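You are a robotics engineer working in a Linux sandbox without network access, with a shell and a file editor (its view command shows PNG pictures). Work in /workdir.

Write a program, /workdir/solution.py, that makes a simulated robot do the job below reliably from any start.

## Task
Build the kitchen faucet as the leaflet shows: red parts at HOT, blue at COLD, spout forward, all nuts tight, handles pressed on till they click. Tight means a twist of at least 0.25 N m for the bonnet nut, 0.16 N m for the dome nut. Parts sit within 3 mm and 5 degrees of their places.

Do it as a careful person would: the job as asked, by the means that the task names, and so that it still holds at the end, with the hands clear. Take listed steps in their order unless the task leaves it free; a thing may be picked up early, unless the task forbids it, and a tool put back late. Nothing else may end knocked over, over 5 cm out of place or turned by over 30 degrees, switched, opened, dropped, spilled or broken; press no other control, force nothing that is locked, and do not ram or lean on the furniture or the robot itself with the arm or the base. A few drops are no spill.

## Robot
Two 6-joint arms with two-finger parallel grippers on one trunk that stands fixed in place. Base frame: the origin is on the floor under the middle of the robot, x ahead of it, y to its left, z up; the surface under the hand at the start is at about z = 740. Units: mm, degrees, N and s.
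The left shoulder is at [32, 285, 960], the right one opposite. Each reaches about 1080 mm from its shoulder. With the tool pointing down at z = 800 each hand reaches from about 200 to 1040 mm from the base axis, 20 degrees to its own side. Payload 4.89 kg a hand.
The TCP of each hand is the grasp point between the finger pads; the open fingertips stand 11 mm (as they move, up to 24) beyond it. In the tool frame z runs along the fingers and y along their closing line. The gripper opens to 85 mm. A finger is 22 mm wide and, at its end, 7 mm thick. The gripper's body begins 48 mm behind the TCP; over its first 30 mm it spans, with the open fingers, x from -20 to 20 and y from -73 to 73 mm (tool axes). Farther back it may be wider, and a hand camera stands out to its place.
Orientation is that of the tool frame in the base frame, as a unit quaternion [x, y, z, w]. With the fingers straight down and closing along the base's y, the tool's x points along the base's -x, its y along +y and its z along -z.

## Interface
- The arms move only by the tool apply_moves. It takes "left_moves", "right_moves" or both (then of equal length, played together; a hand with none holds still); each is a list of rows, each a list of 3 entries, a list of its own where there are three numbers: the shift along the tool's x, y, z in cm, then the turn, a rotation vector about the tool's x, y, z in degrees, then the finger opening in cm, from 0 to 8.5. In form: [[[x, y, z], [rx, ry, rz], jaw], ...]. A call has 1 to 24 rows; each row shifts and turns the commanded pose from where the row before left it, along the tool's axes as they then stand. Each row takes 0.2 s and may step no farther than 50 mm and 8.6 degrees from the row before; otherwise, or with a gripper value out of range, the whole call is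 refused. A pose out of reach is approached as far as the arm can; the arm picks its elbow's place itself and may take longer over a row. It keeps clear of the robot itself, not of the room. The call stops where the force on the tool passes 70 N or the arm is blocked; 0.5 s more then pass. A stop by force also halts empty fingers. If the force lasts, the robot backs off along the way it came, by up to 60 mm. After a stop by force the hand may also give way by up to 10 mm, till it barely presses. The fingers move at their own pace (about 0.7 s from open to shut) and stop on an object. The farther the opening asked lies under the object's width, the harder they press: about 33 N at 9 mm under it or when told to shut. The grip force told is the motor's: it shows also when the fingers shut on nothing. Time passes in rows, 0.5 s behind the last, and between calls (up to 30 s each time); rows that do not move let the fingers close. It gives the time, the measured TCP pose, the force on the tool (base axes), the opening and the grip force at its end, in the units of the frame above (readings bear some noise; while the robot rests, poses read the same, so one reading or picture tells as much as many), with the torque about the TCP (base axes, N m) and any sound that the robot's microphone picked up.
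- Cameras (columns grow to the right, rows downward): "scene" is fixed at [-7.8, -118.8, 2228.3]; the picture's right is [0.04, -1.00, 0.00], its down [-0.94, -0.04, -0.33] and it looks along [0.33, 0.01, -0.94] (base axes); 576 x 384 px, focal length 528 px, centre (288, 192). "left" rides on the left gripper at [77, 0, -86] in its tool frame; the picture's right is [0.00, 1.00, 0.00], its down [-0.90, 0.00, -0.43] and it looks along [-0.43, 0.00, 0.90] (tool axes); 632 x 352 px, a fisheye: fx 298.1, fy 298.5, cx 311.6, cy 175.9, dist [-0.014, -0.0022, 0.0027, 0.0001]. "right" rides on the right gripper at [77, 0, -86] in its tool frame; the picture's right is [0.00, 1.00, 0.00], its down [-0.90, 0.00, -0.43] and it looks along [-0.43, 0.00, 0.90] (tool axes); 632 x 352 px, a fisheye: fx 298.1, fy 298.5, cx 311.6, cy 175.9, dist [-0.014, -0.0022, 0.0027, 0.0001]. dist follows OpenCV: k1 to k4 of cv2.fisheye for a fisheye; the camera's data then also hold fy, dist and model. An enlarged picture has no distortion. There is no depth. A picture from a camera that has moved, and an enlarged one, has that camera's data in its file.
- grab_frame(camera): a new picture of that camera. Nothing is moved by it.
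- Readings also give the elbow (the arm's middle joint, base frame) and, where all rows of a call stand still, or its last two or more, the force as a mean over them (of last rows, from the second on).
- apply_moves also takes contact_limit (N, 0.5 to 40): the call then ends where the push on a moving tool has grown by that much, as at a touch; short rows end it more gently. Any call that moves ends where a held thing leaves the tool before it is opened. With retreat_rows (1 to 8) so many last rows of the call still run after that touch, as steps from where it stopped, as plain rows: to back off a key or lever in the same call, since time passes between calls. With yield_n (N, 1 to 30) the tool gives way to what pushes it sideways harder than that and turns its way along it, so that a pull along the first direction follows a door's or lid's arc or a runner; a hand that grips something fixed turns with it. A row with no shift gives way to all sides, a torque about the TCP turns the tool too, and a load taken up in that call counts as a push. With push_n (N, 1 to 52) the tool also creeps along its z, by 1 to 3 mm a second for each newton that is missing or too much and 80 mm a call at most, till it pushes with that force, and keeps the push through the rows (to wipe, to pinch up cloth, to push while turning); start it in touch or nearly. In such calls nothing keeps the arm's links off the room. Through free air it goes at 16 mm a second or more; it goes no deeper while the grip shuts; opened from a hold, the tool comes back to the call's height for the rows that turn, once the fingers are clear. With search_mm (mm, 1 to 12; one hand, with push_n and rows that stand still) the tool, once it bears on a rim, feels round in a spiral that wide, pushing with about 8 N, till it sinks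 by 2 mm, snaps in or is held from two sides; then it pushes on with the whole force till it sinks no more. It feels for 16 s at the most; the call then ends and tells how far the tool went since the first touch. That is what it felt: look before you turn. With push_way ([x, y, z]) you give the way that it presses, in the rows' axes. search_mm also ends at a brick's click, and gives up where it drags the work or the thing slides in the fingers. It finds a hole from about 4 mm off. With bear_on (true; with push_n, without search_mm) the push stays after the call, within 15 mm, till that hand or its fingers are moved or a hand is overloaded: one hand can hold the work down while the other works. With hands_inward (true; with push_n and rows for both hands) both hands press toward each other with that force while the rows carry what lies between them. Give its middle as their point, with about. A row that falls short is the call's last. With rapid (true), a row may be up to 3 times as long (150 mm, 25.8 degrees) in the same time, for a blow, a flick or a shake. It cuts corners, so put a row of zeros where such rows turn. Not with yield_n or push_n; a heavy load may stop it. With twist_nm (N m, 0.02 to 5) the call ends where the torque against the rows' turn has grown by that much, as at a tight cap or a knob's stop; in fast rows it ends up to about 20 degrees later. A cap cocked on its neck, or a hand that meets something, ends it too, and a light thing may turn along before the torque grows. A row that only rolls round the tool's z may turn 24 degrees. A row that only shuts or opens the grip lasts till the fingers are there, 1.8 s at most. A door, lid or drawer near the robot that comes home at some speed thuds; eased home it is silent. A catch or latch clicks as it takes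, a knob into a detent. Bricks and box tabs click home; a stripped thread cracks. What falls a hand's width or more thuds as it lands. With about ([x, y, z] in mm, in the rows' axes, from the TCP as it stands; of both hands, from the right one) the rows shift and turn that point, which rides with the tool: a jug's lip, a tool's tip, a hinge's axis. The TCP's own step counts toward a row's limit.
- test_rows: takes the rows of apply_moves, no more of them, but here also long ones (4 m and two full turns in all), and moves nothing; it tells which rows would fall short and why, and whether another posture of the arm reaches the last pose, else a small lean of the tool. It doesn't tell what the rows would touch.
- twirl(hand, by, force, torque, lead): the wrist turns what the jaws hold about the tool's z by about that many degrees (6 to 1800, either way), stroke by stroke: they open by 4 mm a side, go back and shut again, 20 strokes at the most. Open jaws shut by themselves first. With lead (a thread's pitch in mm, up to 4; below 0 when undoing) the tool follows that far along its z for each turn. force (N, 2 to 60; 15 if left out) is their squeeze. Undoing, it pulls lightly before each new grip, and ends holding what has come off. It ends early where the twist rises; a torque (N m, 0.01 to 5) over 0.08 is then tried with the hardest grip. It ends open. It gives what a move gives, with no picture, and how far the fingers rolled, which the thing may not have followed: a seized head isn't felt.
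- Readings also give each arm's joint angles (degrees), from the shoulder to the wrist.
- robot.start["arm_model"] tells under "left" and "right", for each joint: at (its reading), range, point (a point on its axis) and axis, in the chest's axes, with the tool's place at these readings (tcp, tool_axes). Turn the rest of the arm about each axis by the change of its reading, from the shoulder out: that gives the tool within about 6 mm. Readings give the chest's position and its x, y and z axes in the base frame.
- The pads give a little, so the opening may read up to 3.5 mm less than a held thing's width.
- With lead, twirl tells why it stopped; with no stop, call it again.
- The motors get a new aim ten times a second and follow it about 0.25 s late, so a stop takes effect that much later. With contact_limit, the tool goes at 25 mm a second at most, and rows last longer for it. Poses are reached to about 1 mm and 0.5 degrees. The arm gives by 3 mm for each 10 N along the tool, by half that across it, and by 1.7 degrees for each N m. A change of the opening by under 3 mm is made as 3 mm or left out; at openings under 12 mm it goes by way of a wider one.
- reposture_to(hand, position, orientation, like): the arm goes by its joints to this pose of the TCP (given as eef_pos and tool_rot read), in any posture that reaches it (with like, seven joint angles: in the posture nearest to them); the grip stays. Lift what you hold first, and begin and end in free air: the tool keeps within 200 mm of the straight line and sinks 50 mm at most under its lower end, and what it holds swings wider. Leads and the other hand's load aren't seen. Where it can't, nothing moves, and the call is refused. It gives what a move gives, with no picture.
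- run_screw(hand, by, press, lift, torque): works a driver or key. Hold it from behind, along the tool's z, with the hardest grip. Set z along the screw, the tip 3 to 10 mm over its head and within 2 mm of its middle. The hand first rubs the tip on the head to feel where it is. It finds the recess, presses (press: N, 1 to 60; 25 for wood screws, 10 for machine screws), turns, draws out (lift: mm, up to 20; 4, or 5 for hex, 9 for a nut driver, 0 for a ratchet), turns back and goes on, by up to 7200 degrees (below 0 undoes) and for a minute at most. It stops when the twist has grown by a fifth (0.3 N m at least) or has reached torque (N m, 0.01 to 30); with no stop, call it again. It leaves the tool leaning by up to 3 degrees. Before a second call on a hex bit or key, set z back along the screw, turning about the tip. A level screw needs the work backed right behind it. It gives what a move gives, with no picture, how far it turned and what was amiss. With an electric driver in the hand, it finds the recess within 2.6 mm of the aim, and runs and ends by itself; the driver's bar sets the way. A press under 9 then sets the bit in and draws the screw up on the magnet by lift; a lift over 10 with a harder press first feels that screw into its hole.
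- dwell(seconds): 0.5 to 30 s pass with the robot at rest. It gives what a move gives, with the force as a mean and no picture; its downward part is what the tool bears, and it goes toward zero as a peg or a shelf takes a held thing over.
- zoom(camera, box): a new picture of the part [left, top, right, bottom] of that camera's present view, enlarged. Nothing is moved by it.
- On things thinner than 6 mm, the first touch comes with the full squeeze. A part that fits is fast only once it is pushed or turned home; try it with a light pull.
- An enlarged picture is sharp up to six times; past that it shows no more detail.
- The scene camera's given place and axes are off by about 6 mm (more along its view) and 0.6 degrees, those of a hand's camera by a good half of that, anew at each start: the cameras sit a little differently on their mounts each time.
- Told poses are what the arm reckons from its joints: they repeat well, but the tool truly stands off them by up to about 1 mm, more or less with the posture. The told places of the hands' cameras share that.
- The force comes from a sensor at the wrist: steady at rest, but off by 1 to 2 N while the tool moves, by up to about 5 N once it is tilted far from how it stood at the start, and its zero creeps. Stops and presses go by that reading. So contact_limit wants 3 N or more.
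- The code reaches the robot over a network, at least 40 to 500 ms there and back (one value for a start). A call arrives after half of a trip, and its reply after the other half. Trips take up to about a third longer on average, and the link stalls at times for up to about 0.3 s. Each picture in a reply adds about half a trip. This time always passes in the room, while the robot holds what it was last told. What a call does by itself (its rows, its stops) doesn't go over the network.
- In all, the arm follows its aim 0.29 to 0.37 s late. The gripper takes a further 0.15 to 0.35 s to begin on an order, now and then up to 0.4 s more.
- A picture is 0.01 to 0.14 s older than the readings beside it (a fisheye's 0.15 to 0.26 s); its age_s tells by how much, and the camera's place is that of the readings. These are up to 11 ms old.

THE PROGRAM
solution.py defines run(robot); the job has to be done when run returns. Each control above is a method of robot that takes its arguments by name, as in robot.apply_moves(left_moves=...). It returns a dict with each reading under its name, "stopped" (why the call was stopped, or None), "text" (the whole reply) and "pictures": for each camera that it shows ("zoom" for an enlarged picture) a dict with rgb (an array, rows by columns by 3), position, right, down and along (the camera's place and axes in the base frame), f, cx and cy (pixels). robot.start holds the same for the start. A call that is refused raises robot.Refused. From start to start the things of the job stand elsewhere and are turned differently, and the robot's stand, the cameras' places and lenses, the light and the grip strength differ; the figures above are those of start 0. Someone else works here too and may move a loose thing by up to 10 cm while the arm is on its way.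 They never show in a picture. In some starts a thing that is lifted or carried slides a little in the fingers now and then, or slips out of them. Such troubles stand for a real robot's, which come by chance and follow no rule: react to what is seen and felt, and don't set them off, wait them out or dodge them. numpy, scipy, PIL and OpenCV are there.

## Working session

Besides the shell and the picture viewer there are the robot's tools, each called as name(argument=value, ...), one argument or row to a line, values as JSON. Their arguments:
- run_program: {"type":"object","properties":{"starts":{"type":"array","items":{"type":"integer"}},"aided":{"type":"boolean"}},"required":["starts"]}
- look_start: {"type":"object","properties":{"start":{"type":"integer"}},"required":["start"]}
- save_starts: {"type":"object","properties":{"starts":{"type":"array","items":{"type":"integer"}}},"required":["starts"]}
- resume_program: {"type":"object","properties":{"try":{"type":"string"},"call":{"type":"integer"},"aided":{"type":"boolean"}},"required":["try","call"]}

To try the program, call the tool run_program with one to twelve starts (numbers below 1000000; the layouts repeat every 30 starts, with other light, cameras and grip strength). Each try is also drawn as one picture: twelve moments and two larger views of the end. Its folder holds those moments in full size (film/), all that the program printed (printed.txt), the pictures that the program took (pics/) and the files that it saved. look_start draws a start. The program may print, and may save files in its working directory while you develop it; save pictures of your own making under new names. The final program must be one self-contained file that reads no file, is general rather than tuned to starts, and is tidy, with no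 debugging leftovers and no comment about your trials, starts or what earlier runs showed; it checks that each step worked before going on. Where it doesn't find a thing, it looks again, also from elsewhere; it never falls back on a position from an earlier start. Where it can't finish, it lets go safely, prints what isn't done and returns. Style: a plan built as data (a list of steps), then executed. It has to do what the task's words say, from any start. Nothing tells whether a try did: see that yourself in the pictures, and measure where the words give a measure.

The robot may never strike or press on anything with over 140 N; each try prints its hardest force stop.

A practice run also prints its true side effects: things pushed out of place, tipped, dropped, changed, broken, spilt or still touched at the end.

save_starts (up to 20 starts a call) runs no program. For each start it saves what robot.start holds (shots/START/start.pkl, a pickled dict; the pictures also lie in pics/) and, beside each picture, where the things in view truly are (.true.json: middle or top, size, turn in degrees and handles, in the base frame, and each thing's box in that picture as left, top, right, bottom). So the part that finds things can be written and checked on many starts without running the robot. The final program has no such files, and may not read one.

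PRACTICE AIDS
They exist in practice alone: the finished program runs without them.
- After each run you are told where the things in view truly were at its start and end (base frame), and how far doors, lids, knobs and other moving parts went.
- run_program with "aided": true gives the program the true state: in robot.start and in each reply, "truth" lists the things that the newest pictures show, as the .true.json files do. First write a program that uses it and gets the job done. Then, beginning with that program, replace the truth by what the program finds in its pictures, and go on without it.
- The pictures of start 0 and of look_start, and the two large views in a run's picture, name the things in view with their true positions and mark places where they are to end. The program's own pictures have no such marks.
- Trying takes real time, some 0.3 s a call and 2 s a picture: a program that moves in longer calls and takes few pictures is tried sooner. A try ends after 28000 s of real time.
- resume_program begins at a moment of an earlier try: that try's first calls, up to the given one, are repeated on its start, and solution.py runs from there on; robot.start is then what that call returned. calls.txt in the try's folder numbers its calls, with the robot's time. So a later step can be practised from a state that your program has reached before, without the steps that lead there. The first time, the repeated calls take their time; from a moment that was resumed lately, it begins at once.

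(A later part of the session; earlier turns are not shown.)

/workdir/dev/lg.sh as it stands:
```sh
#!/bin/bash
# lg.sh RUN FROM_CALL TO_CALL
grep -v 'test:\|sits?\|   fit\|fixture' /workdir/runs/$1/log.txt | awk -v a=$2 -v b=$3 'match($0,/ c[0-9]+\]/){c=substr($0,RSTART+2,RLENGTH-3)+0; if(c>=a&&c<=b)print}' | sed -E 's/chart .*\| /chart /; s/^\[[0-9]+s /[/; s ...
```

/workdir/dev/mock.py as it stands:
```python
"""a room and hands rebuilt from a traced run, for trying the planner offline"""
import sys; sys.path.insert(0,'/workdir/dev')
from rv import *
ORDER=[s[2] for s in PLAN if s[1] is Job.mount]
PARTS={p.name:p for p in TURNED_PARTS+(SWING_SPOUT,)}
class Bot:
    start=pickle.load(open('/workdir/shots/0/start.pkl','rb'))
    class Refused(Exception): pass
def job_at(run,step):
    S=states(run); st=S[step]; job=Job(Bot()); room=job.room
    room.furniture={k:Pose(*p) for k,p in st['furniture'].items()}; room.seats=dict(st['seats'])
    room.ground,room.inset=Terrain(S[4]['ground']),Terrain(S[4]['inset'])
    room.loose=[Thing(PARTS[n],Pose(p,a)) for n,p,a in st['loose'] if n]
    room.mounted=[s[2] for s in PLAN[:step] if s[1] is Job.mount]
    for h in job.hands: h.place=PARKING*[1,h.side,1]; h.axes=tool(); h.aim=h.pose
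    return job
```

```bash
cd /workdir; dev/lg.sh 035_start80 960 1400 190 | grep -v "watch\|lower ok"; echo; dev/lg.sh 035_start89 220 275 190 | grep -v "watch\|lower ok"
```

```text
[c963] inspect [ 491.7 -562.7 743.4] tilt 10.6 m 0.96 true [476.0, -480.0, 766.0] tilt 12 (cpu 10)
[c966] last [ 491.8 -563.4 743.4] tilt 10.6 m 1.23 moved 0.7 v273 
[c967] straddle right [ 491.8 -562.8 743.1] tilt 10.3 m 1.00 tool [ 478.4 -497.5 772.1] yaw 101 tilt 11 jaw 32 v273 
[c969] grasp open 18.0 held [59.6 1.3 40.8] m 0.81 slant 0 able ['left', 'right'] (cpu 16)
[c971] LET FALL swing spout row 19 [ 479.5 -127.7 872.9]
[c972] !! mount the swing spout at POST: the swing spout slipped out of the right hand
[c1016] chart swing_spout[133 632.]0.50 slip_ring[ 268 -126.]0.99 dome_nut[494 306.]1.00 STRAY[ 614 -291.]0.00 
[c1028] inspect [483.5 -49.4 768.7] tilt 14.8 m 0.42 true [624.0, -209.0, 766.0] tilt 12 (cpu 23)
[c1028] sits False true [624.0, -209.0, 766.0] tilt 12 (cpu 24)
[c1036] inspect [142.5 618.3 749.5] tilt 14.0 m 0.00 true [624.0, -209.0, 766.0] tilt 12 (cpu 24)
[c1073] chart swing_spout[ 174 -428.]0.56 slip_ring[ 270 -126.]1.00 dome_nut[494 306.]0.99 STRAY[ 619 -257.]0.00 (cpu 9)
[c1080] inspect [ 166.1 -412.4 777.9] tilt 5.9 m 0.00 true [624.0, -209.0, 766.0] tilt 12 (cpu 23)
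[c1086] inspect [ 510 -145.2 759.3] tilt 90.6 m 0.48 true [624.0, -209.0, 766.0] tilt 12 (cpu 24)
[c1092] inspect [ 615.9 -292.7 743.8] tilt 12.1 m 0.71 true [624.0, -209.0, 766.0] tilt 12 (cpu 23)
[c1092] NO OPTION of 4072 
[c1092] !! mount the swing spout at POST: no hand gets to the swing spout
[c1134] chart swing_spout[ 256 -132.]0.54 dome_nut[494 306.]0.99 STRAY[ 619 -270.]0.00 (cpu 10)
[c1146] inspect [488.5 -53.9 768.6] tilt 26.2 m 0.37 true [624.0, -209.0, 766.0] tilt 12 (cpu 23)
[c1146] sits False true [624.0, -209.0, 766.0] tilt 12 (cpu 24)
[c1152] inspect [ 248.7 -125.4 772.2] tilt 90.0 m 0.12 true [624.0, -209.0, 766.0] tilt 12 (cpu 21)
[c1190] chart swing_spout[125 626.]0.51 slip_ring[ 268 -126.]1.00 dome_nut[494 306.]1.00 STRAY[ 615 -291.]0.00 
[c1197] inspect [101.6 618.7 767 ] tilt 109.1 m 0.00 true [624.0, -209.0, 766.0] tilt 12 (cpu 19)
[c1204] inspect [ 524.2 -129.3 756.7] tilt 22.2 m 0.71 true [624.0, -209.0, 766.0] tilt 12 (cpu 21)
[c1207] last [ 529.3 -134.4 756.7] tilt 22.2 m 0.88 moved 7.2 v345 
[c1207] !! mount the swing spout at POST: the swing spout is no longer where it was seen
[c1249] chart swing_spout[ 180 -785.]0.56 slip_ring[ 268 -126.]1.00 dome_nut[494 306.]0.99 STRAY[ 620 -263.]0.00 (cpu 8)
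[c1261] inspect [482.4 -42.4 790.4] tilt 168.6 m 0.44 true [624.0, -209.0, 766.0] tilt 12 (cpu 19)
[c1261] sits False true [624.0, -209.0, 766.0] tilt 12 (cpu 20)
[c1268] inspect [ 169.5 -812.2 754.7] tilt 52.6 m 0.09 true [624.0, -209.0, 766.0] tilt 12 (cpu 22)
[c1306] chart swing_spout[ 267 -121.]0.52 dome_nut[494 306.]0.99 (cpu 8)
[c1312] inspect [ 268.6 -128.7 739.8] tilt 2.3 m 0.32 true [624.0, -209.0, 766.0] tilt 12 (cpu 21)
[c1350] chart swing_spout[ 277 -114.]0.51 dome_nut[494 306.]1.00 
[c1356] inspect [ 280.9 -116.5 758.9] tilt 90.3 m 0.19 true [624.0, -209.0, 766.0] tilt 12 (cpu 18)
[c1363] inspect [499.3 301.7 737.8] tilt 11.0 m 0.22 true [624.0, -209.0, 766.0] tilt 12 (cpu 19)
[c1369] inspect [490 303.5 773.6] tilt 165.2 m 0.24 true [624.0, -209.0, 766.0] tilt 12 (cpu 21)
[c1375] inspect [438.4 46.9 816.7] tilt 6.4 m 0.46 true [624.0, -209.0, 766.0] tilt 12 (cpu 19)
[c1381] inspect [440.9 49.9 863.4] tilt 170.6 m 0.41 true [624.0, -209.0, 766.0] tilt 12 (cpu 19)
[c1387] inspect [337.9 85.9 737.9] tilt 7.1 m 0.00 true [624.0, -209.0, 766.0] tilt 12 (cpu 21)
[c1393] inspect [338.5 86 738.2] tilt 6.6 m 0.00 true [624.0, -209.0, 766.0] tilt 12 (cpu 20)
[c1393] !! mount the swing spout at POST: no swing spout is found

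[c220] last [438.7 240.1 739.1] tilt 0.0 m 0.83 moved 0.2 v68 
[c221] straddle left [438.7 240.3 739.3] tilt 0.0 m 0.80 tool [438.5 240.5 765.8] yaw -60 tilt 0 jaw 53 v68 
[c223] grasp open 38.8 held [-0.3 -0.8 26.5] m 0.88 slant 0 able ['left', 'right'] (cpu 12)
[c225] heard: thud
[c225] LET FALL bonnet nut row 10 [475.2 26.3 869.5]
[c226] !! mount the bonnet nut at HOT: the bonnet nut slipped out of the left hand
[c270] chart swing_spout[ 436 -582.]0.63 hot_handle[ 232 -272.]1.07 cold_handle[284 258.]1.02 bonnet_nut[ 340 -320.]0.97 slip_ring[ 322 -150.]1.00 slip_ring[320 -78.]1.00 valve_cover[ 632 -3
```

```bash
cd /workdir; grep -h -A3 "set down" runs/035_*/log.txt | grep -A3 "set down.*tilt \(2[4-9]\|3[0-9]\)\.[0-9] m" | grep "set down\|inspect" | cut -c1-140; echo; grep -n -B4 -A6 "70 N\|by force\|force on" runs/035_start81/log.txt | cut -c1-200 | head -40; python3 dev/t_ch.py 035_start89 270 9 181 -27 759 | cut -c1-600
```

```text
[1294s c726]   set down [ 449.2 -554.2  750.6] tilt 31.7 m 0.56 tool tilt 33 yaw 60 
[1301s c732]   inspect [ 464.4 -568.6  758.8] tilt 85.5 m 0.97 true [528.0, -507.0, 755.0] tilt 90 (cpu 10)
[1436s c875]   set down [ 589.3 -431.8  749.5] tilt 27.2 m 0.18 tool tilt 39 yaw -80 
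[1442s c881]   inspect [ 589.8 -434.7  743.3] tilt 10.5 m 1.01 true [553.0, -359.0, 766.0] tilt 12 (cpu 11)

36-[390s c234]    fit [454.   44.5 775.5] tilt 0.0 m 0.96 v71,72 
37-[390s c234]   inspect [454.   44.5 775.5] tilt 0.0 m 0.96 true [455.0, 45.0, 779.0] tilt 0 
38-[394s c237]    last [454.2  44.6 775.5] tilt 0.0 m 0.95 moved 0.2 v73 
39-[398s c238]   straddle right [454.   44.6 775.7] tilt 0.0 m 0.95 tool [449.9  44.7 803.3] yaw 0 tilt 0 jaw 33 v73 
40:[400s c239]    stop: apply_moves stopped in row 1 (right hand): the force on the tool passed its limit at 70 N (the readings are from after the stop); the commanded pose is now the measured one
41-[401s c240] !! mount the seat washer at COLD: the fingers do not hold the seat washer
42-[462s c284]   chart body[502. -32.]1.14 board[354. -18.]0.85 rest[ 632. -378.]0.91 leaflet[698.  16.]1.05 | swing_spout[ 744. -423.]0.78 hot_handle[ 310. -412.]1.16 cold_handle[352. 176.]1.18 bonne
43-[477s c290]    fixture [ 504.2 -132.4  790. ] tilt 0.0 m 0.93 moved 2.2 v86,87 
44-[483s c296]    fit [ 509.  -137.8  794.2] tilt 0.0 m 0.00 v88,89 
45-[483s c296]   inspect [ 477.6 -139.   793.3] tilt 82.7 m 0.16 true [454.0, 46.0, 779.0] tilt 0 
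46-[483s c296]   sits False true [454.0, 46.0, 779.0] tilt 0 
[70, 71, 72, 73, 74, 75, 76, 77, 78, 79, 80, 81] [('swing spout', array([ 435.8, -581.5,  751.5])), ('hot handle', array([ 232., -272.,  740.])), ('cold handle', array([284., 258., 740.])), ('bonnet nut', array([ 340., -320.,  740.])), ('slip ring', array([ 322., -150.,  755.])), ('slip ring', array([320., -78., 755.])), ('valve cover', array([ 632., -316.,  740.])), ('valve cover', array([324., 338., 740.])), ('dome nut', array([580., 266., 740.])), (None, array([206. , 650.8, 740. ]))]
```

View /tmp/ch.png

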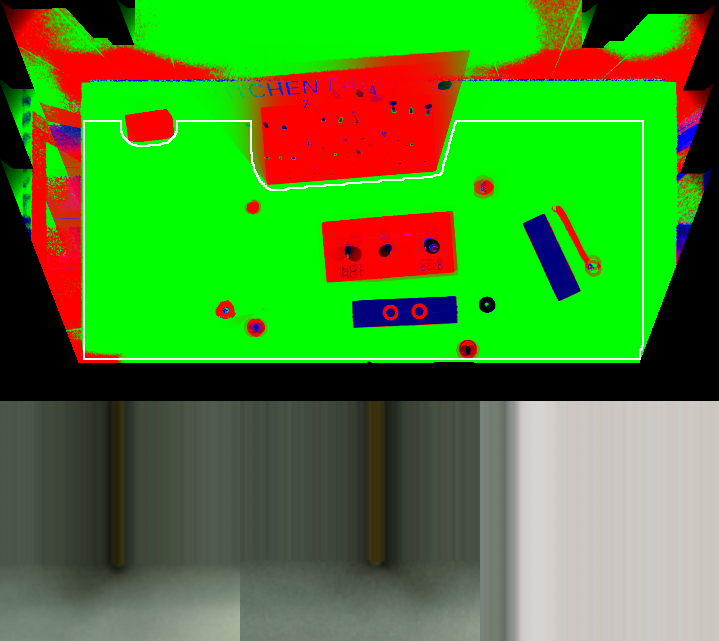

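```bash
cd /workdir; wc -l dev/src/*; cat dev/src/00_head.py dev/src/35_room.py
```

```text
  151 dev/src/00_head.py
  209 dev/src/10_hand.py
  221 dev/src/20_shapes.py
   26 dev/src/25_parts.py
  113 dev/src/28_chart.py
   45 dev/src/30_calib.py
  335 dev/src/35_room.py
  162 dev/src/40_motion.py
  191 dev/src/45_grips.py
  421 dev/src/50_job.py
   68 dev/src/60_plan.py
 1942 total
"""Builds the kitchen faucet as its leaflet shows.

The hand cameras chart the table by colour. Each part is then measured closely by fitting its shape to
the edges in two pictures, gripped, lowered onto its seat by feel, and looked at again. PLAN, at the end
of the file, lists the steps; one that meets a setback is tried again after a new look over the table.

Lengths are in mm, angles in degrees, forces in N; places are in the base frame.
"""
import contextlib
import functools
import heapq
import itertools
from dataclasses import dataclass, field

import cv2
import numpy as np
from scipy import ndimage
from scipy.optimize import least_squares
from scipy.spatial.transform import Rotation

TABLE = 740.0
UP = np.array([0.0, 0.0, 1.0])
DOWNWARD = np.diag([-1.0, 1.0, -1.0])


class Setback(Exception):
    """Something did not work out; the step may be tried again."""


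# ---------------------------------------------------------------- geometry

def turn(vector):
    """Rotation matrix of a rotation vector."""
    return Rotation.from_rotvec(np.asarray(vector, float), degrees=True).as_matrix()


def turn_of(matrix):
    return Rotation.from_matrix(matrix).as_rotvec(degrees=True)


def unit(vector):
    vector = np.asarray(vector, float)
    return vector / np.maximum(np.linalg.norm(vector, axis=-1, keepdims=True), 1e-9)


def wrap(angle):
    return (angle + 180.0) % 360.0 - 180.0


def heading(vector):
    return np.degrees(np.arctan2(vector[..., 1], vector[..., 0]))


def angle_between(a, b):
    return np.degrees(np.arccos(np.clip(np.sum(unit(a) * unit(b), -1), -1.0, 1.0)))


def swing(a, b, short=0.0):
    """The least rotation that takes direction a to direction b, or to within short of it."""
    axis = np.cross(a, b)
    if np.linalg.norm(axis) < 1e-6:
        axis = np.cross(a, [0.6, 0.48, 0.64])
    return turn(unit(axis) * max(angle_between(a, b) - short, 0.0))


def at(place, z):
    return np.array([place[0], place[1], z], float)


def gap(a, b):
    """Level distance between places."""
    return np.linalg.norm(np.asarray(a)[..., :2] - np.asarray(b)[..., :2], axis=-1)


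def ramp(values, start, end):
    return np.clip((values - start) / (end - start), 0.0, 1.0)


def subdivided(line, step):
    """The points of a line, with more between them so that none is over a step from the next."""
    pieces = [np.linspace(a, b, int(np.linalg.norm(b - a) / step) + 1, endpoint=False) for a, b in zip(line, line[1:])]
    return np.vstack(pieces + [line[-1:]])


def circle_points(circles, count):
    """Points round circles (radius, height) about the z axis."""
    angles = np.linspace(0, 2 * np.pi, count, endpoint=False)
    return np.vstack([np.stack(np.broadcast_arrays(r * np.cos(angles), r * np.sin(angles), z), -1) for r, z in circles])


def level_grid(middle, half_x, half_y, step, z, yaw=0.0):
    """Points of a level rectangle, rows along its x and columns along its y."""
    x, y = np.meshgrid(np.arange(-half_x, half_x + 1e-6, step), np.arange(-half_y, half_y + 1e-6, step),
                       indexing="ij")
    return at(middle, z) + np.stack([x, y, np.zeros_like(x)], -1) @ turn(UP * yaw).T


def tool(yaw=0.0, lean=0.0):
    """Tool axes with the fingers down; a lean swings their tips away from the camera's side."""
    return turn(UP * yaw) @ turn([0.0, -lean, 0.0]) @ DOWNWARD


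def yaw_of(axes):
    """How far tool axes are turned about the vertical, whatever their lean."""
    x, z = axes[..., 0], axes[..., 2]
    return heading(-x - x[..., 2:] * (z - UP) / np.maximum(1 - z[..., 2:], 1e-6))


@dataclass
class Pose:
    """Place and axes of a tool or of a shape's foot; match is how well pictures bore it out."""
    place: np.ndarray
    axes: np.ndarray = field(default_factory=lambda: np.eye(3))
    match: float = 0.0

    @property
    def axis(self):
        return self.axes[:, 2]

    @property
    def tilt(self):
        return angle_between(self.axis, UP)

    @property
    def sure(self):
        return self.match > 0.55

    @property
    def inverse(self):
        return self.relative(Pose(np.zeros(3)))

    def apply(self, points):
        return self.place + np.asarray(points, float) @ self.axes.T

    def local(self, points):
        return (points - self.place) @ self.axes

    def carrying(self, inner):
        """A pose that is given in this one's axes, in the base frame."""
        return Pose(self.apply(inner.place), self.axes @ inner.axes, inner.match)

    def relative(self, outer):
        """A pose of the base frame in this one's axes."""
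        return Pose(self.local(outer.place), self.axes.T @ outer.axes, outer.match)

    def moved(self, twist):
        return Pose(self.place + twist[:3], turn(np.degrees(twist[3:])) @ self.axes, self.match)


def best_of(poses):
    return max(poses, key=lambda pose: pose.match)


# ---------------------------------------------------------------- what stands where

@dataclass(frozen=True, eq=False)
class Part:
    """A kind of part.

    walls: width, lowest and highest level of each wall that may be gripped; it is mounted by the first.
    bite: the fingertips' level in a straight grip.
    pattern: its colours from above, at the given level.
    paint: for each of its colours, circles (radius, height) that bear it.
    """
    name: str
    shape: Shape
    count: int
    walls: list
    bite: float
    level: float
    pattern: list
    paint: dict
    reversible: bool = False

    @property
    def width(self):
        return self.walls[0][0]


def coloured_parts(word, colour):
    return (Part(word + " handle", HANDLE, 1, [(45.0, 6, 22)], 8.0, 26,
                 [(band(0, 10), {colour: 1.0}), (band(15, 21), {GREY: 0.2, GREEN: -0.5, BRASS: -1.5})],
                 {colour: [(4, 26), (9, 26), (22.5, 14)], GREY: [(15, 26), (9, 0), (17, 6)]}),
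            Part(word + " cartridge", CARTRIDGE, 1, [(14.0, 17, 31), (20.0, 1.5, 14)], 20.0, 26,
                 [(band(0, 7), {colour: 1.1}), (band(0, 14), {BRASS: 0.6, GREY: -0.6}), (band(19, 24), {BRASS: -1.0})],
                 {colour: [(5, 0), (10, 7), (7, 21), (7, 28)], BRASS: [(13.5, 15.5), (11, 17), (4, 38), (1.5, 45)]}))


HOT_HANDLE, HOT_CARTRIDGE = coloured_parts("hot", RED)
COLD_HANDLE, COLD_CARTRIDGE = coloured_parts("cold", BLUE)
BONNET_NUT = Part("bonnet nut", BONNET, 2, [(39.0, 0, 14)], 4.0, 16,
                  [(band(10, 18), {BRASS: 1.0}), (band(0, 6), {RED: -0.5, BLUE: -0.5}), (band(24, 28), {BRASS: -1.0})],
                  {BRASS: [(11, 15), (16, 15), (19.5, 7), (15.1, 7), (12, 13.5)]})
VALVE_COVER = Part("valve cover", COVER, 2, [(49.4, 0, 31)], 15.0, 34,
                   [(band(10, 17), {GREY: 0.4, BLACK: 0.3}), (band(19, 24), {GREY: 0.5, BLACK: 0.4}),
                    (band(0, 6), {BLACK: 0.2}), (band(33, 39), {GREEN: 0.8, WOOD: 0.8}), (band(0, 9), {SEEN: -0.8})],
                   {GREY: [(11, 35.5), (17, 35.5), (24.7, 16), (15, 30.4)]})
DOME_NUT = Part("dome nut", DOME, 1, [(36.0, 0, 16)], 4.0, 16,
                [(band(0, 8), {GREY: 0.5, BLACK: 0.3}), (band(9, 16), {GREY: 0.5, BLACK: 0.3}),
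                 (band(21, 27), {GREY: -1.0})],
                {GREY: [(4, 22.7), (11, 21.4), (18, 8), (15, 0)]})
SLIP_RING = Part("slip ring", RING, 2, [(36.0, 0, 4)], -0.3, 6,
                 [(band(12.5, 17), {GREY: 1.0}), (band(0, 8), {GREY: -0.7}), (band(21, 26), {GREY: -0.7})],
                 {WHITE: [(13.5, 4), (16.5, 4), (13.5, 0), (16.5, 0), (18, 2)]}, True)
SEAT_WASHER = Part("seat washer", WASHER, 2, [(19.4, 0, 6)], 1.6, 6,
                   [(band(0, 8), {BLACK: 1.1, GREY: 0.6}), (band(13, 18), {BLACK: -1.0, GREY: -1.0})],
                   {BLACK: [(5.5, 5.9), (8, 5.9), (5.5, 0), (8, 0), (9.7, 3)]}, True)
SWING_SPOUT = Part("swing spout", SPOUT, 1, [(17.9, 0, 0)], 0.0, 45,
                   [(patch(0, 0, 80, 10), {GREY: 1.3}), (patch(0, 28, 80, 6), {GREY: -1.3}),
                    (patch(0, -28, 80, 6), {GREY: -1.3})],
                   {GREY: [(15, 0), (15, 30), (19, 15)]})
TURNED_PARTS = (HOT_HANDLE, COLD_HANDLE, BONNET_NUT, HOT_CARTRIDGE, COLD_CARTRIDGE, SLIP_RING, VALVE_COVER, DOME_NUT,
                SEAT_WASHER)

BODY_PATTERN = [(patch(0, 0, 73, 158), {GREEN: -1.0, WOOD: -1.0}), (frame(60, 145, 13), {GREY: 0.5}),
                (frame(77, 162, 12), {GREEN: 0.5}), (patch(*LETTERS["HOT"][:2], 8, 26), {RED: 0.5}),
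                (patch(*LETTERS["COLD"][:2], 8, 26), {BLUE: 0.5})]
BOARD_PATTERN = [(frame(26, 122, 8), {WOOD: 0.5}), (patch(0, 0, 34, 130), {WOOD: 0.5, GREEN: -1.0}),
                 (frame(34, 130, 8), {WOOD: -0.8})]
REST_PATTERN = [(frame(100, 22, 8), {WOOD: 0.5}), (patch(0, 0, 108, 30), {WOOD: 0.5, GREEN: -1.0}),
                (frame(108, 30, 8), {WOOD: -0.8})]
LEAFLET_PATTERN = [(patch(12, 0, 12, 210), {GREY: 0.5, GREEN: -0.5}), (patch(-8, 0, 8, 210), {GREEN: 0.3, GREY: -0.3}),
                   (patch(12, 220, 12, 10), {GREEN: 0.2}), (patch(12, -220, 12, 10), {GREEN: 0.2})]

SEATS = {"HOT": 100.0, "POST": 0.0, "COLD": -100.0}
DECK = TABLE + 50.0
BLOCKS = {"body": [(0, 0, 75, 160, 36), (0, 0, 30, 130, 50)],
          "board": [(0, 0, 34, 130, 6), (0, 0, 9.5, 130, 15)],
          "rest": [(0, 0, 108, 30, 12), (-87.5, 0, 15, 16, 46), (77.5, 0, 10.5, 10.5, 35)],
          "leaflet": [(97, 0, 97 - 12 * k, 210, 33 * (k + 1)) for k in range(8)]}


@dataclass(eq=False)
class Thing:
    """Something loose where it was seen; part is None where it is not known which."""
    part: Part
    pose: Pose
    shape: Shape = None

    def __post_init__(self):
        self.shape = self.shape or self.part.shape

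    @property
    def middle(self):
        return self.pose.apply(self.shape.middle)

    @property
    def top(self):
        return self.pose.place[2] + self.shape.height


@dataclass(frozen=True)
class Fitting:
    """A part on its seat, with the levels of its foot when it is let go and when it is home."""
    part: Part
    seat: str
    release: float
    home: float


def disc(radius):
    return cv2.getStructuringElement(cv2.MORPH_ELLIPSE, (2 * radius + 1, 2 * radius + 1))


class Terrain:
    """A height map of the table top with a grain of 1 mm."""
    CORNER = np.array([0.0, -900.0])

    def __init__(self, heights=TABLE):
        self.heights = np.array(np.broadcast_to(heights, (1300, 1800)), np.float32)

    def cells(self, points):
        cells = np.clip(points[..., :2] - self.CORNER + 0.5, 0, np.array(self.heights.shape) - 1).astype(int)
        return cells[..., 0], cells[..., 1]

    def under(self, points):
        return self.heights[self.cells(np.asarray(points, float))]

    def add(self, points):
        np.maximum.at(self.heights, self.cells(points), points[..., 2].astype(np.float32))

    def widened(self, margin):
        return Terrain(cv2.dilate(self.heights, disc(margin) if margin < 10 else np.ones((2 * margin + 1,) * 2)))


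class Room:
    """The furniture, the loose things and the fittings that are mounted."""

    def __init__(self):
        self.furniture, self.seats, self.loose, self.mounted = {}, {}, [], []
        self.ground, self.inset = Terrain(TABLE + 280), Terrain()

    def on_seat(self, name, level):
        """The pose of something on a seat, with its x forward."""
        return Pose(at(self.seats[name], level), turn(UP * (heading(self.seats["HOT"] - self.seats["COLD"]) + 90)))

    def fixtures(self):
        bare = [Thing(None, self.on_seat(name, DECK), POST if name == "POST" else VALVE) for name in self.seats]
        return bare + [Thing(fitting.part, self.on_seat(fitting.seat, fitting.home)) for fitting in self.mounted]

    def terrain(self, aside=None):
        terrain = Terrain(self.ground.heights)
        for thing in self.fixtures() + self.loose:
            if thing is not aside:
                terrain.add(thing.pose.apply(thing.shape.surface(0.7)))
        return terrain

    def footing(self, props):
        """The terrain that a loose part may have come to rest on, with some further things as props."""
        terrain = Terrain(self.ground.heights)
        for thing in self.fixtures() + props:
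            terrain.add(thing.pose.apply(thing.shape.core.surface(0.7)))
        return terrain

    def bears(self, shape, pose, props):
        """Whether a shape could rest in a pose: on the furniture, a fixture or a prop, and not sunk into it."""
        def sunk(points):
            return sum(thing.shape.core.contains(thing.pose.local(points)).mean() for thing in self.fixtures() + props)

        points = pose.apply(shape.surface(2.0))
        heights = points[:, 2] - self.ground.under(points)
        floor = TABLE if self.clear_of("body", pose.place, -shape.size) else BLOCK_TOP
        resting = heights.min() < 3 or any(sunk(points - depth * UP) for depth in (1, 2, 3))
        return resting and sunk(points + UP) < 0.12 and points[:, 2].min() > floor - 4

    def fixtures_near(self, place):
        return [thing for thing in self.fixtures() if gap(thing.pose.place, place) < 60]

    def is_fixture(self, thing):
        return any(other.part is thing.part and np.linalg.norm(other.middle - thing.middle) < 6
                   for other in self.fixtures())

    def peak_of(self, seat):
        """The thing that stands highest on a seat."""
        return max(self.fixtures_near(self.seats[seat]), key=lambda thing: thing.top)

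    def free_spots(self, near):
        """Bare places on the table, and a map of the distance from all that stands on it or is to."""
        terrain = self.terrain()
        terrain.add(self.on_seat("POST", DECK).apply(SPOUT.surface(3.0)))
        bare = (terrain.heights < TABLE + 1) & (self.inset.heights > 0)
        clearance = Terrain(cv2.distanceTransform(bare.astype(np.uint8), cv2.DIST_L2, 5))
        spots = level_grid(near, 600, 700, 20.0, TABLE).reshape(-1, 3)
        return spots[clearance.under(spots) > 35], clearance

    def clear_of(self, name, points, margin):
        if name not in self.furniture:
            return np.ones(points.shape[:-1], bool)
        x, y, _ = np.moveaxis(self.furniture[name].local(points), -1, 0)
        middle_x, middle_y, half_x, half_y, _ = BLOCKS[name][0]
        return ~patch(middle_x, middle_y, half_x + margin, half_y + margin)(x, y)

    def find_body(self, chart):
        """The body's pose, either way round, with its x away from the side that bears the coloured letters."""
        middles = [heading(self.furniture["body"].axes[:, 0])] if self.mounted else [0, 180]
        pose = best_of(chart.search(BODY_PATTERN, BLOCK_TOP, (yaw - 90, yaw + 84), 196, lambda grid: grid[..., 0] > 250)
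                       for yaw in middles)
        if pose.match < 0.45:
            raise Setback("the faucet body is not seen")
        return pose

    def read_furniture(self, chart):
        def find(name, pattern, z, yaws, extent, allowed):
            pose = chart.search(pattern, z, yaws, extent, allowed)
            if pose.match > 0.45:
                self.furniture[name] = pose

        self.furniture["body"] = self.find_body(chart)
        self.seats = {name: self.furniture["body"].apply([0.0, y, 0.0]) for name, y in SEATS.items()}
        find("board", BOARD_PATTERN, TABLE + 7, (-90, 84), 146, lambda grid: self.clear_of("body", grid, 20))
        find("rest", REST_PATTERN, TABLE + 12, (-90, 84), 124, lambda grid: self.clear_of("board", grid, 20))
        find("leaflet", LEAFLET_PATTERN, TABLE, (-48, 48), 232, lambda grid: grid[..., 0] > self.seats["POST"][0])
        self.ground = Terrain()
        for name, pose in self.furniture.items():
            for x, y, half_x, half_y, height in BLOCKS[name]:
                self.ground.add(level_grid(pose.apply([x, y, 0]), half_x, half_y, 0.7, TABLE + height,
                                           heading(pose.axes[:, 0])))
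        self.inset = self.table_inset(chart)

    def table_inset(self, chart):
        """A map of the distance from the table's edges and from the bulky things that are no part of the job."""
        def span(shares, start):
            runs, _ = ndimage.label(ndimage.median_filter(shares, 31) > 0.6)
            return runs == runs[start // 4]

        grid, post = level_grid([649, 0], 648, 898, 4.0, TABLE), self.seats["POST"]
        colours = chart.colours(grid)
        bare = (colours[..., GREEN] > 0.5) | (cv2.dilate(self.ground.under(grid), disc(4)) > TABLE)
        row, column = self.ground.cells(post)
        usable = self.clear_of("leaflet", grid, 0) & (grid[..., 0] < post[0] + 330) & (np.abs(grid[..., 1]) < 720)
        rows = span(bare[:, np.abs(grid[0, :, 1] - post[1]) < 480].mean(1), row) & usable.any(1)
        table = rows[:, None] & span(bare[rows].sum(0) / (colours[rows, :, SEEN].sum(0) + 1), column)
        odd = (cv2.blur(colours[..., GREEN] + colours[..., WOOD], (5, 5)) < 0.5) & self.clear_of("body", grid, 16)
        table &= usable & ~ndimage.binary_opening(table & odd | ~usable, disc(8))
        return Terrain(cv2.resize(4.0 * ndimage.distance_transform_edt(table), self.ground.heights.shape[::-1]))

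    def missing(self, part):
        return part.count - sum(fitting.part is part for fitting in self.mounted)

    def read_parts(self, chart):
        """Finds the parts that are still loose, and whatever else lies about."""
        grid = level_grid([600, 0], 480, 700, 2.0, TABLE)
        free = self.inset.under(grid) > 8
        grid[..., 2] = np.minimum(cv2.medianBlur(self.ground.under(grid), 5), DECK)
        grid[..., 2][~self.clear_of("board", grid, 4)] = TABLE + 12
        self.loose = []

        def strike(thing, margin=7.0):
            for point in thing.pose.apply(thing.shape.skeleton):
                free[gap(grid, point) < thing.shape.radius + margin] = False

        def note(thing):
            self.loose.append(thing)
            strike(thing)

        for fixture in self.fixtures():
            strike(fixture, 17.0)
        if self.missing(SWING_SPOUT) and (pose := self.find_spout(chart)).match > 0.4:
            note(Thing(SWING_SPOUT, pose))
        layers = {level: chart.colours(grid + UP * level) for level in {part.level for part in TURNED_PARTS}}
        for part in TURNED_PARTS:
            scores = correlate(layers[part.level], part.pattern, 2.0, 40)
            for _ in range(self.missing(part)):
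                best = np.unravel_index(np.argmax(scores * free), scores.shape)
                if scores[best] * free[best] > 0.45:
                    note(Thing(part, self.standing_at(grid[best], float(scores[best]))))
        for thing in self.loose:
            strike(thing, 12.0)
        colours = layers[6]
        coloured = colours[..., [BRASS, RED, BLUE]].sum(-1) + colours[..., BLACK] * (grid[..., 2] < DECK)
        odd = np.where(self.clear_of("body", grid, 16), colours[..., SEEN] - colours[..., GREEN] - colours[..., WOOD],
                       coloured * ~self.clear_of("body", grid, -4))
        blobs, count = ndimage.label(ndimage.binary_opening((odd > 0.7) & free, np.ones((3, 3))))
        for blob in (grid[blobs == k + 1] for k in range(count)):
            if 35 < len(blob) < 1000 and self.inset.under(blob).max() > 24:
                note(Thing(None, self.standing_at(blob.mean(0)), WASHER if len(blob) < 120 else BONNET))

    def standing_at(self, place, match=0.0):
        return Pose(at(place, np.percentile(self.ground.under(level_grid(place, 8, 8, 2.0, TABLE)), 70)), match=match)

    def find_spout(self, chart):
        """The spout's pose, sought along the likeliest bars of metal."""
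        def allowed(points):
            fresh = np.all([gap(points, bar.place) > 90 for bar in bars], 0)
            return fresh & self.clear_of("body", points, 8) & (self.inset.under(points) > 25)

        def possible(middle):
            return self.inset.under(middle) > 0 and gap(middle, bars[-1].place) < 130 and TABLE < middle[2] < DECK + 50

        bars, poses = [], [Pose(np.zeros(3))]
        while len(bars) < 3 and best_of(poses).match < 0.59:
            bars.append(chart.search(SWING_SPOUT.pattern, TABLE + 40, (-90, 84), 90, allowed))
            poses += [pose for pose in spouts_along(bars[-1], chart) if possible(pose.apply(SPOUT.middle))]
        return best_of(poses)


def metal_map(view, classes):
    """How far each pixel is grey and streaked, as bright metal is; one half where it is hidden."""
    light = cv2.GaussianBlur(np.log(view.rgb[..., 1] + np.float32(6)), (0, 0), 0.8)
    streaked = ramp(cv2.morphologyEx(light, cv2.MORPH_GRADIENT, disc(3)), 0.0, 0.35)
    return (streaked * (classes[..., GREY] + 0.5 * classes[..., BLACK]) - 0.5 * classes[..., SEEN]) / 255 + 0.5


def spouts_along(bar, chart):
    """Poses of the spout, upright or on its side, that lay its middle line on metal in the views near a bar."""
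    near = sorted(zip(chart.views, chart.classes), key=lambda pair: gap(pair[0].place, bar.place))[:5]
    metals = [metal_map(*pair) for pair in near]
    points = np.vstack([SPOUT.skeleton[1:], circle_points([(15.5, 4), (15.5, 26)], 8)])

    def fit(pose, blurred):
        def moved(twist):
            return pose.moved(twist * [1, 1, 1, 0.02, 0.01, 0.01])

        def misfit(twist):
            placed = moved(twist).apply(points)
            return np.concatenate([1 - ndimage.map_coordinates(image, view.project(placed).T[::-1], order=1, cval=0.5)
                                   for (view, _), image in zip(near, blurred)])

        result = least_squares(misfit, np.zeros(6), max_nfev=30)
        return Pose(moved(result.x).place, moved(result.x).axes, 1 - float(result.fun.mean()))

    stages = [[cv2.GaussianBlur(metal, (0, 0), sigma) for metal in metals] for sigma in (7.0, 3.5, 1.5)]
    for yaw, roll, along in itertools.product((0, 180), (-80, 0, 80), (-25, 25, 75, 125, 175)):
        axes = bar.axes @ turn(UP * yaw) @ turn([roll, 0, 0]) @ turn([0, 12, 0])
        start = Pose(at(bar.place, TABLE + (35 if roll == 0 else 20)) - axes @ [along, 0, 36], axes)
        yield functools.reduce(fit, stages, start)
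```

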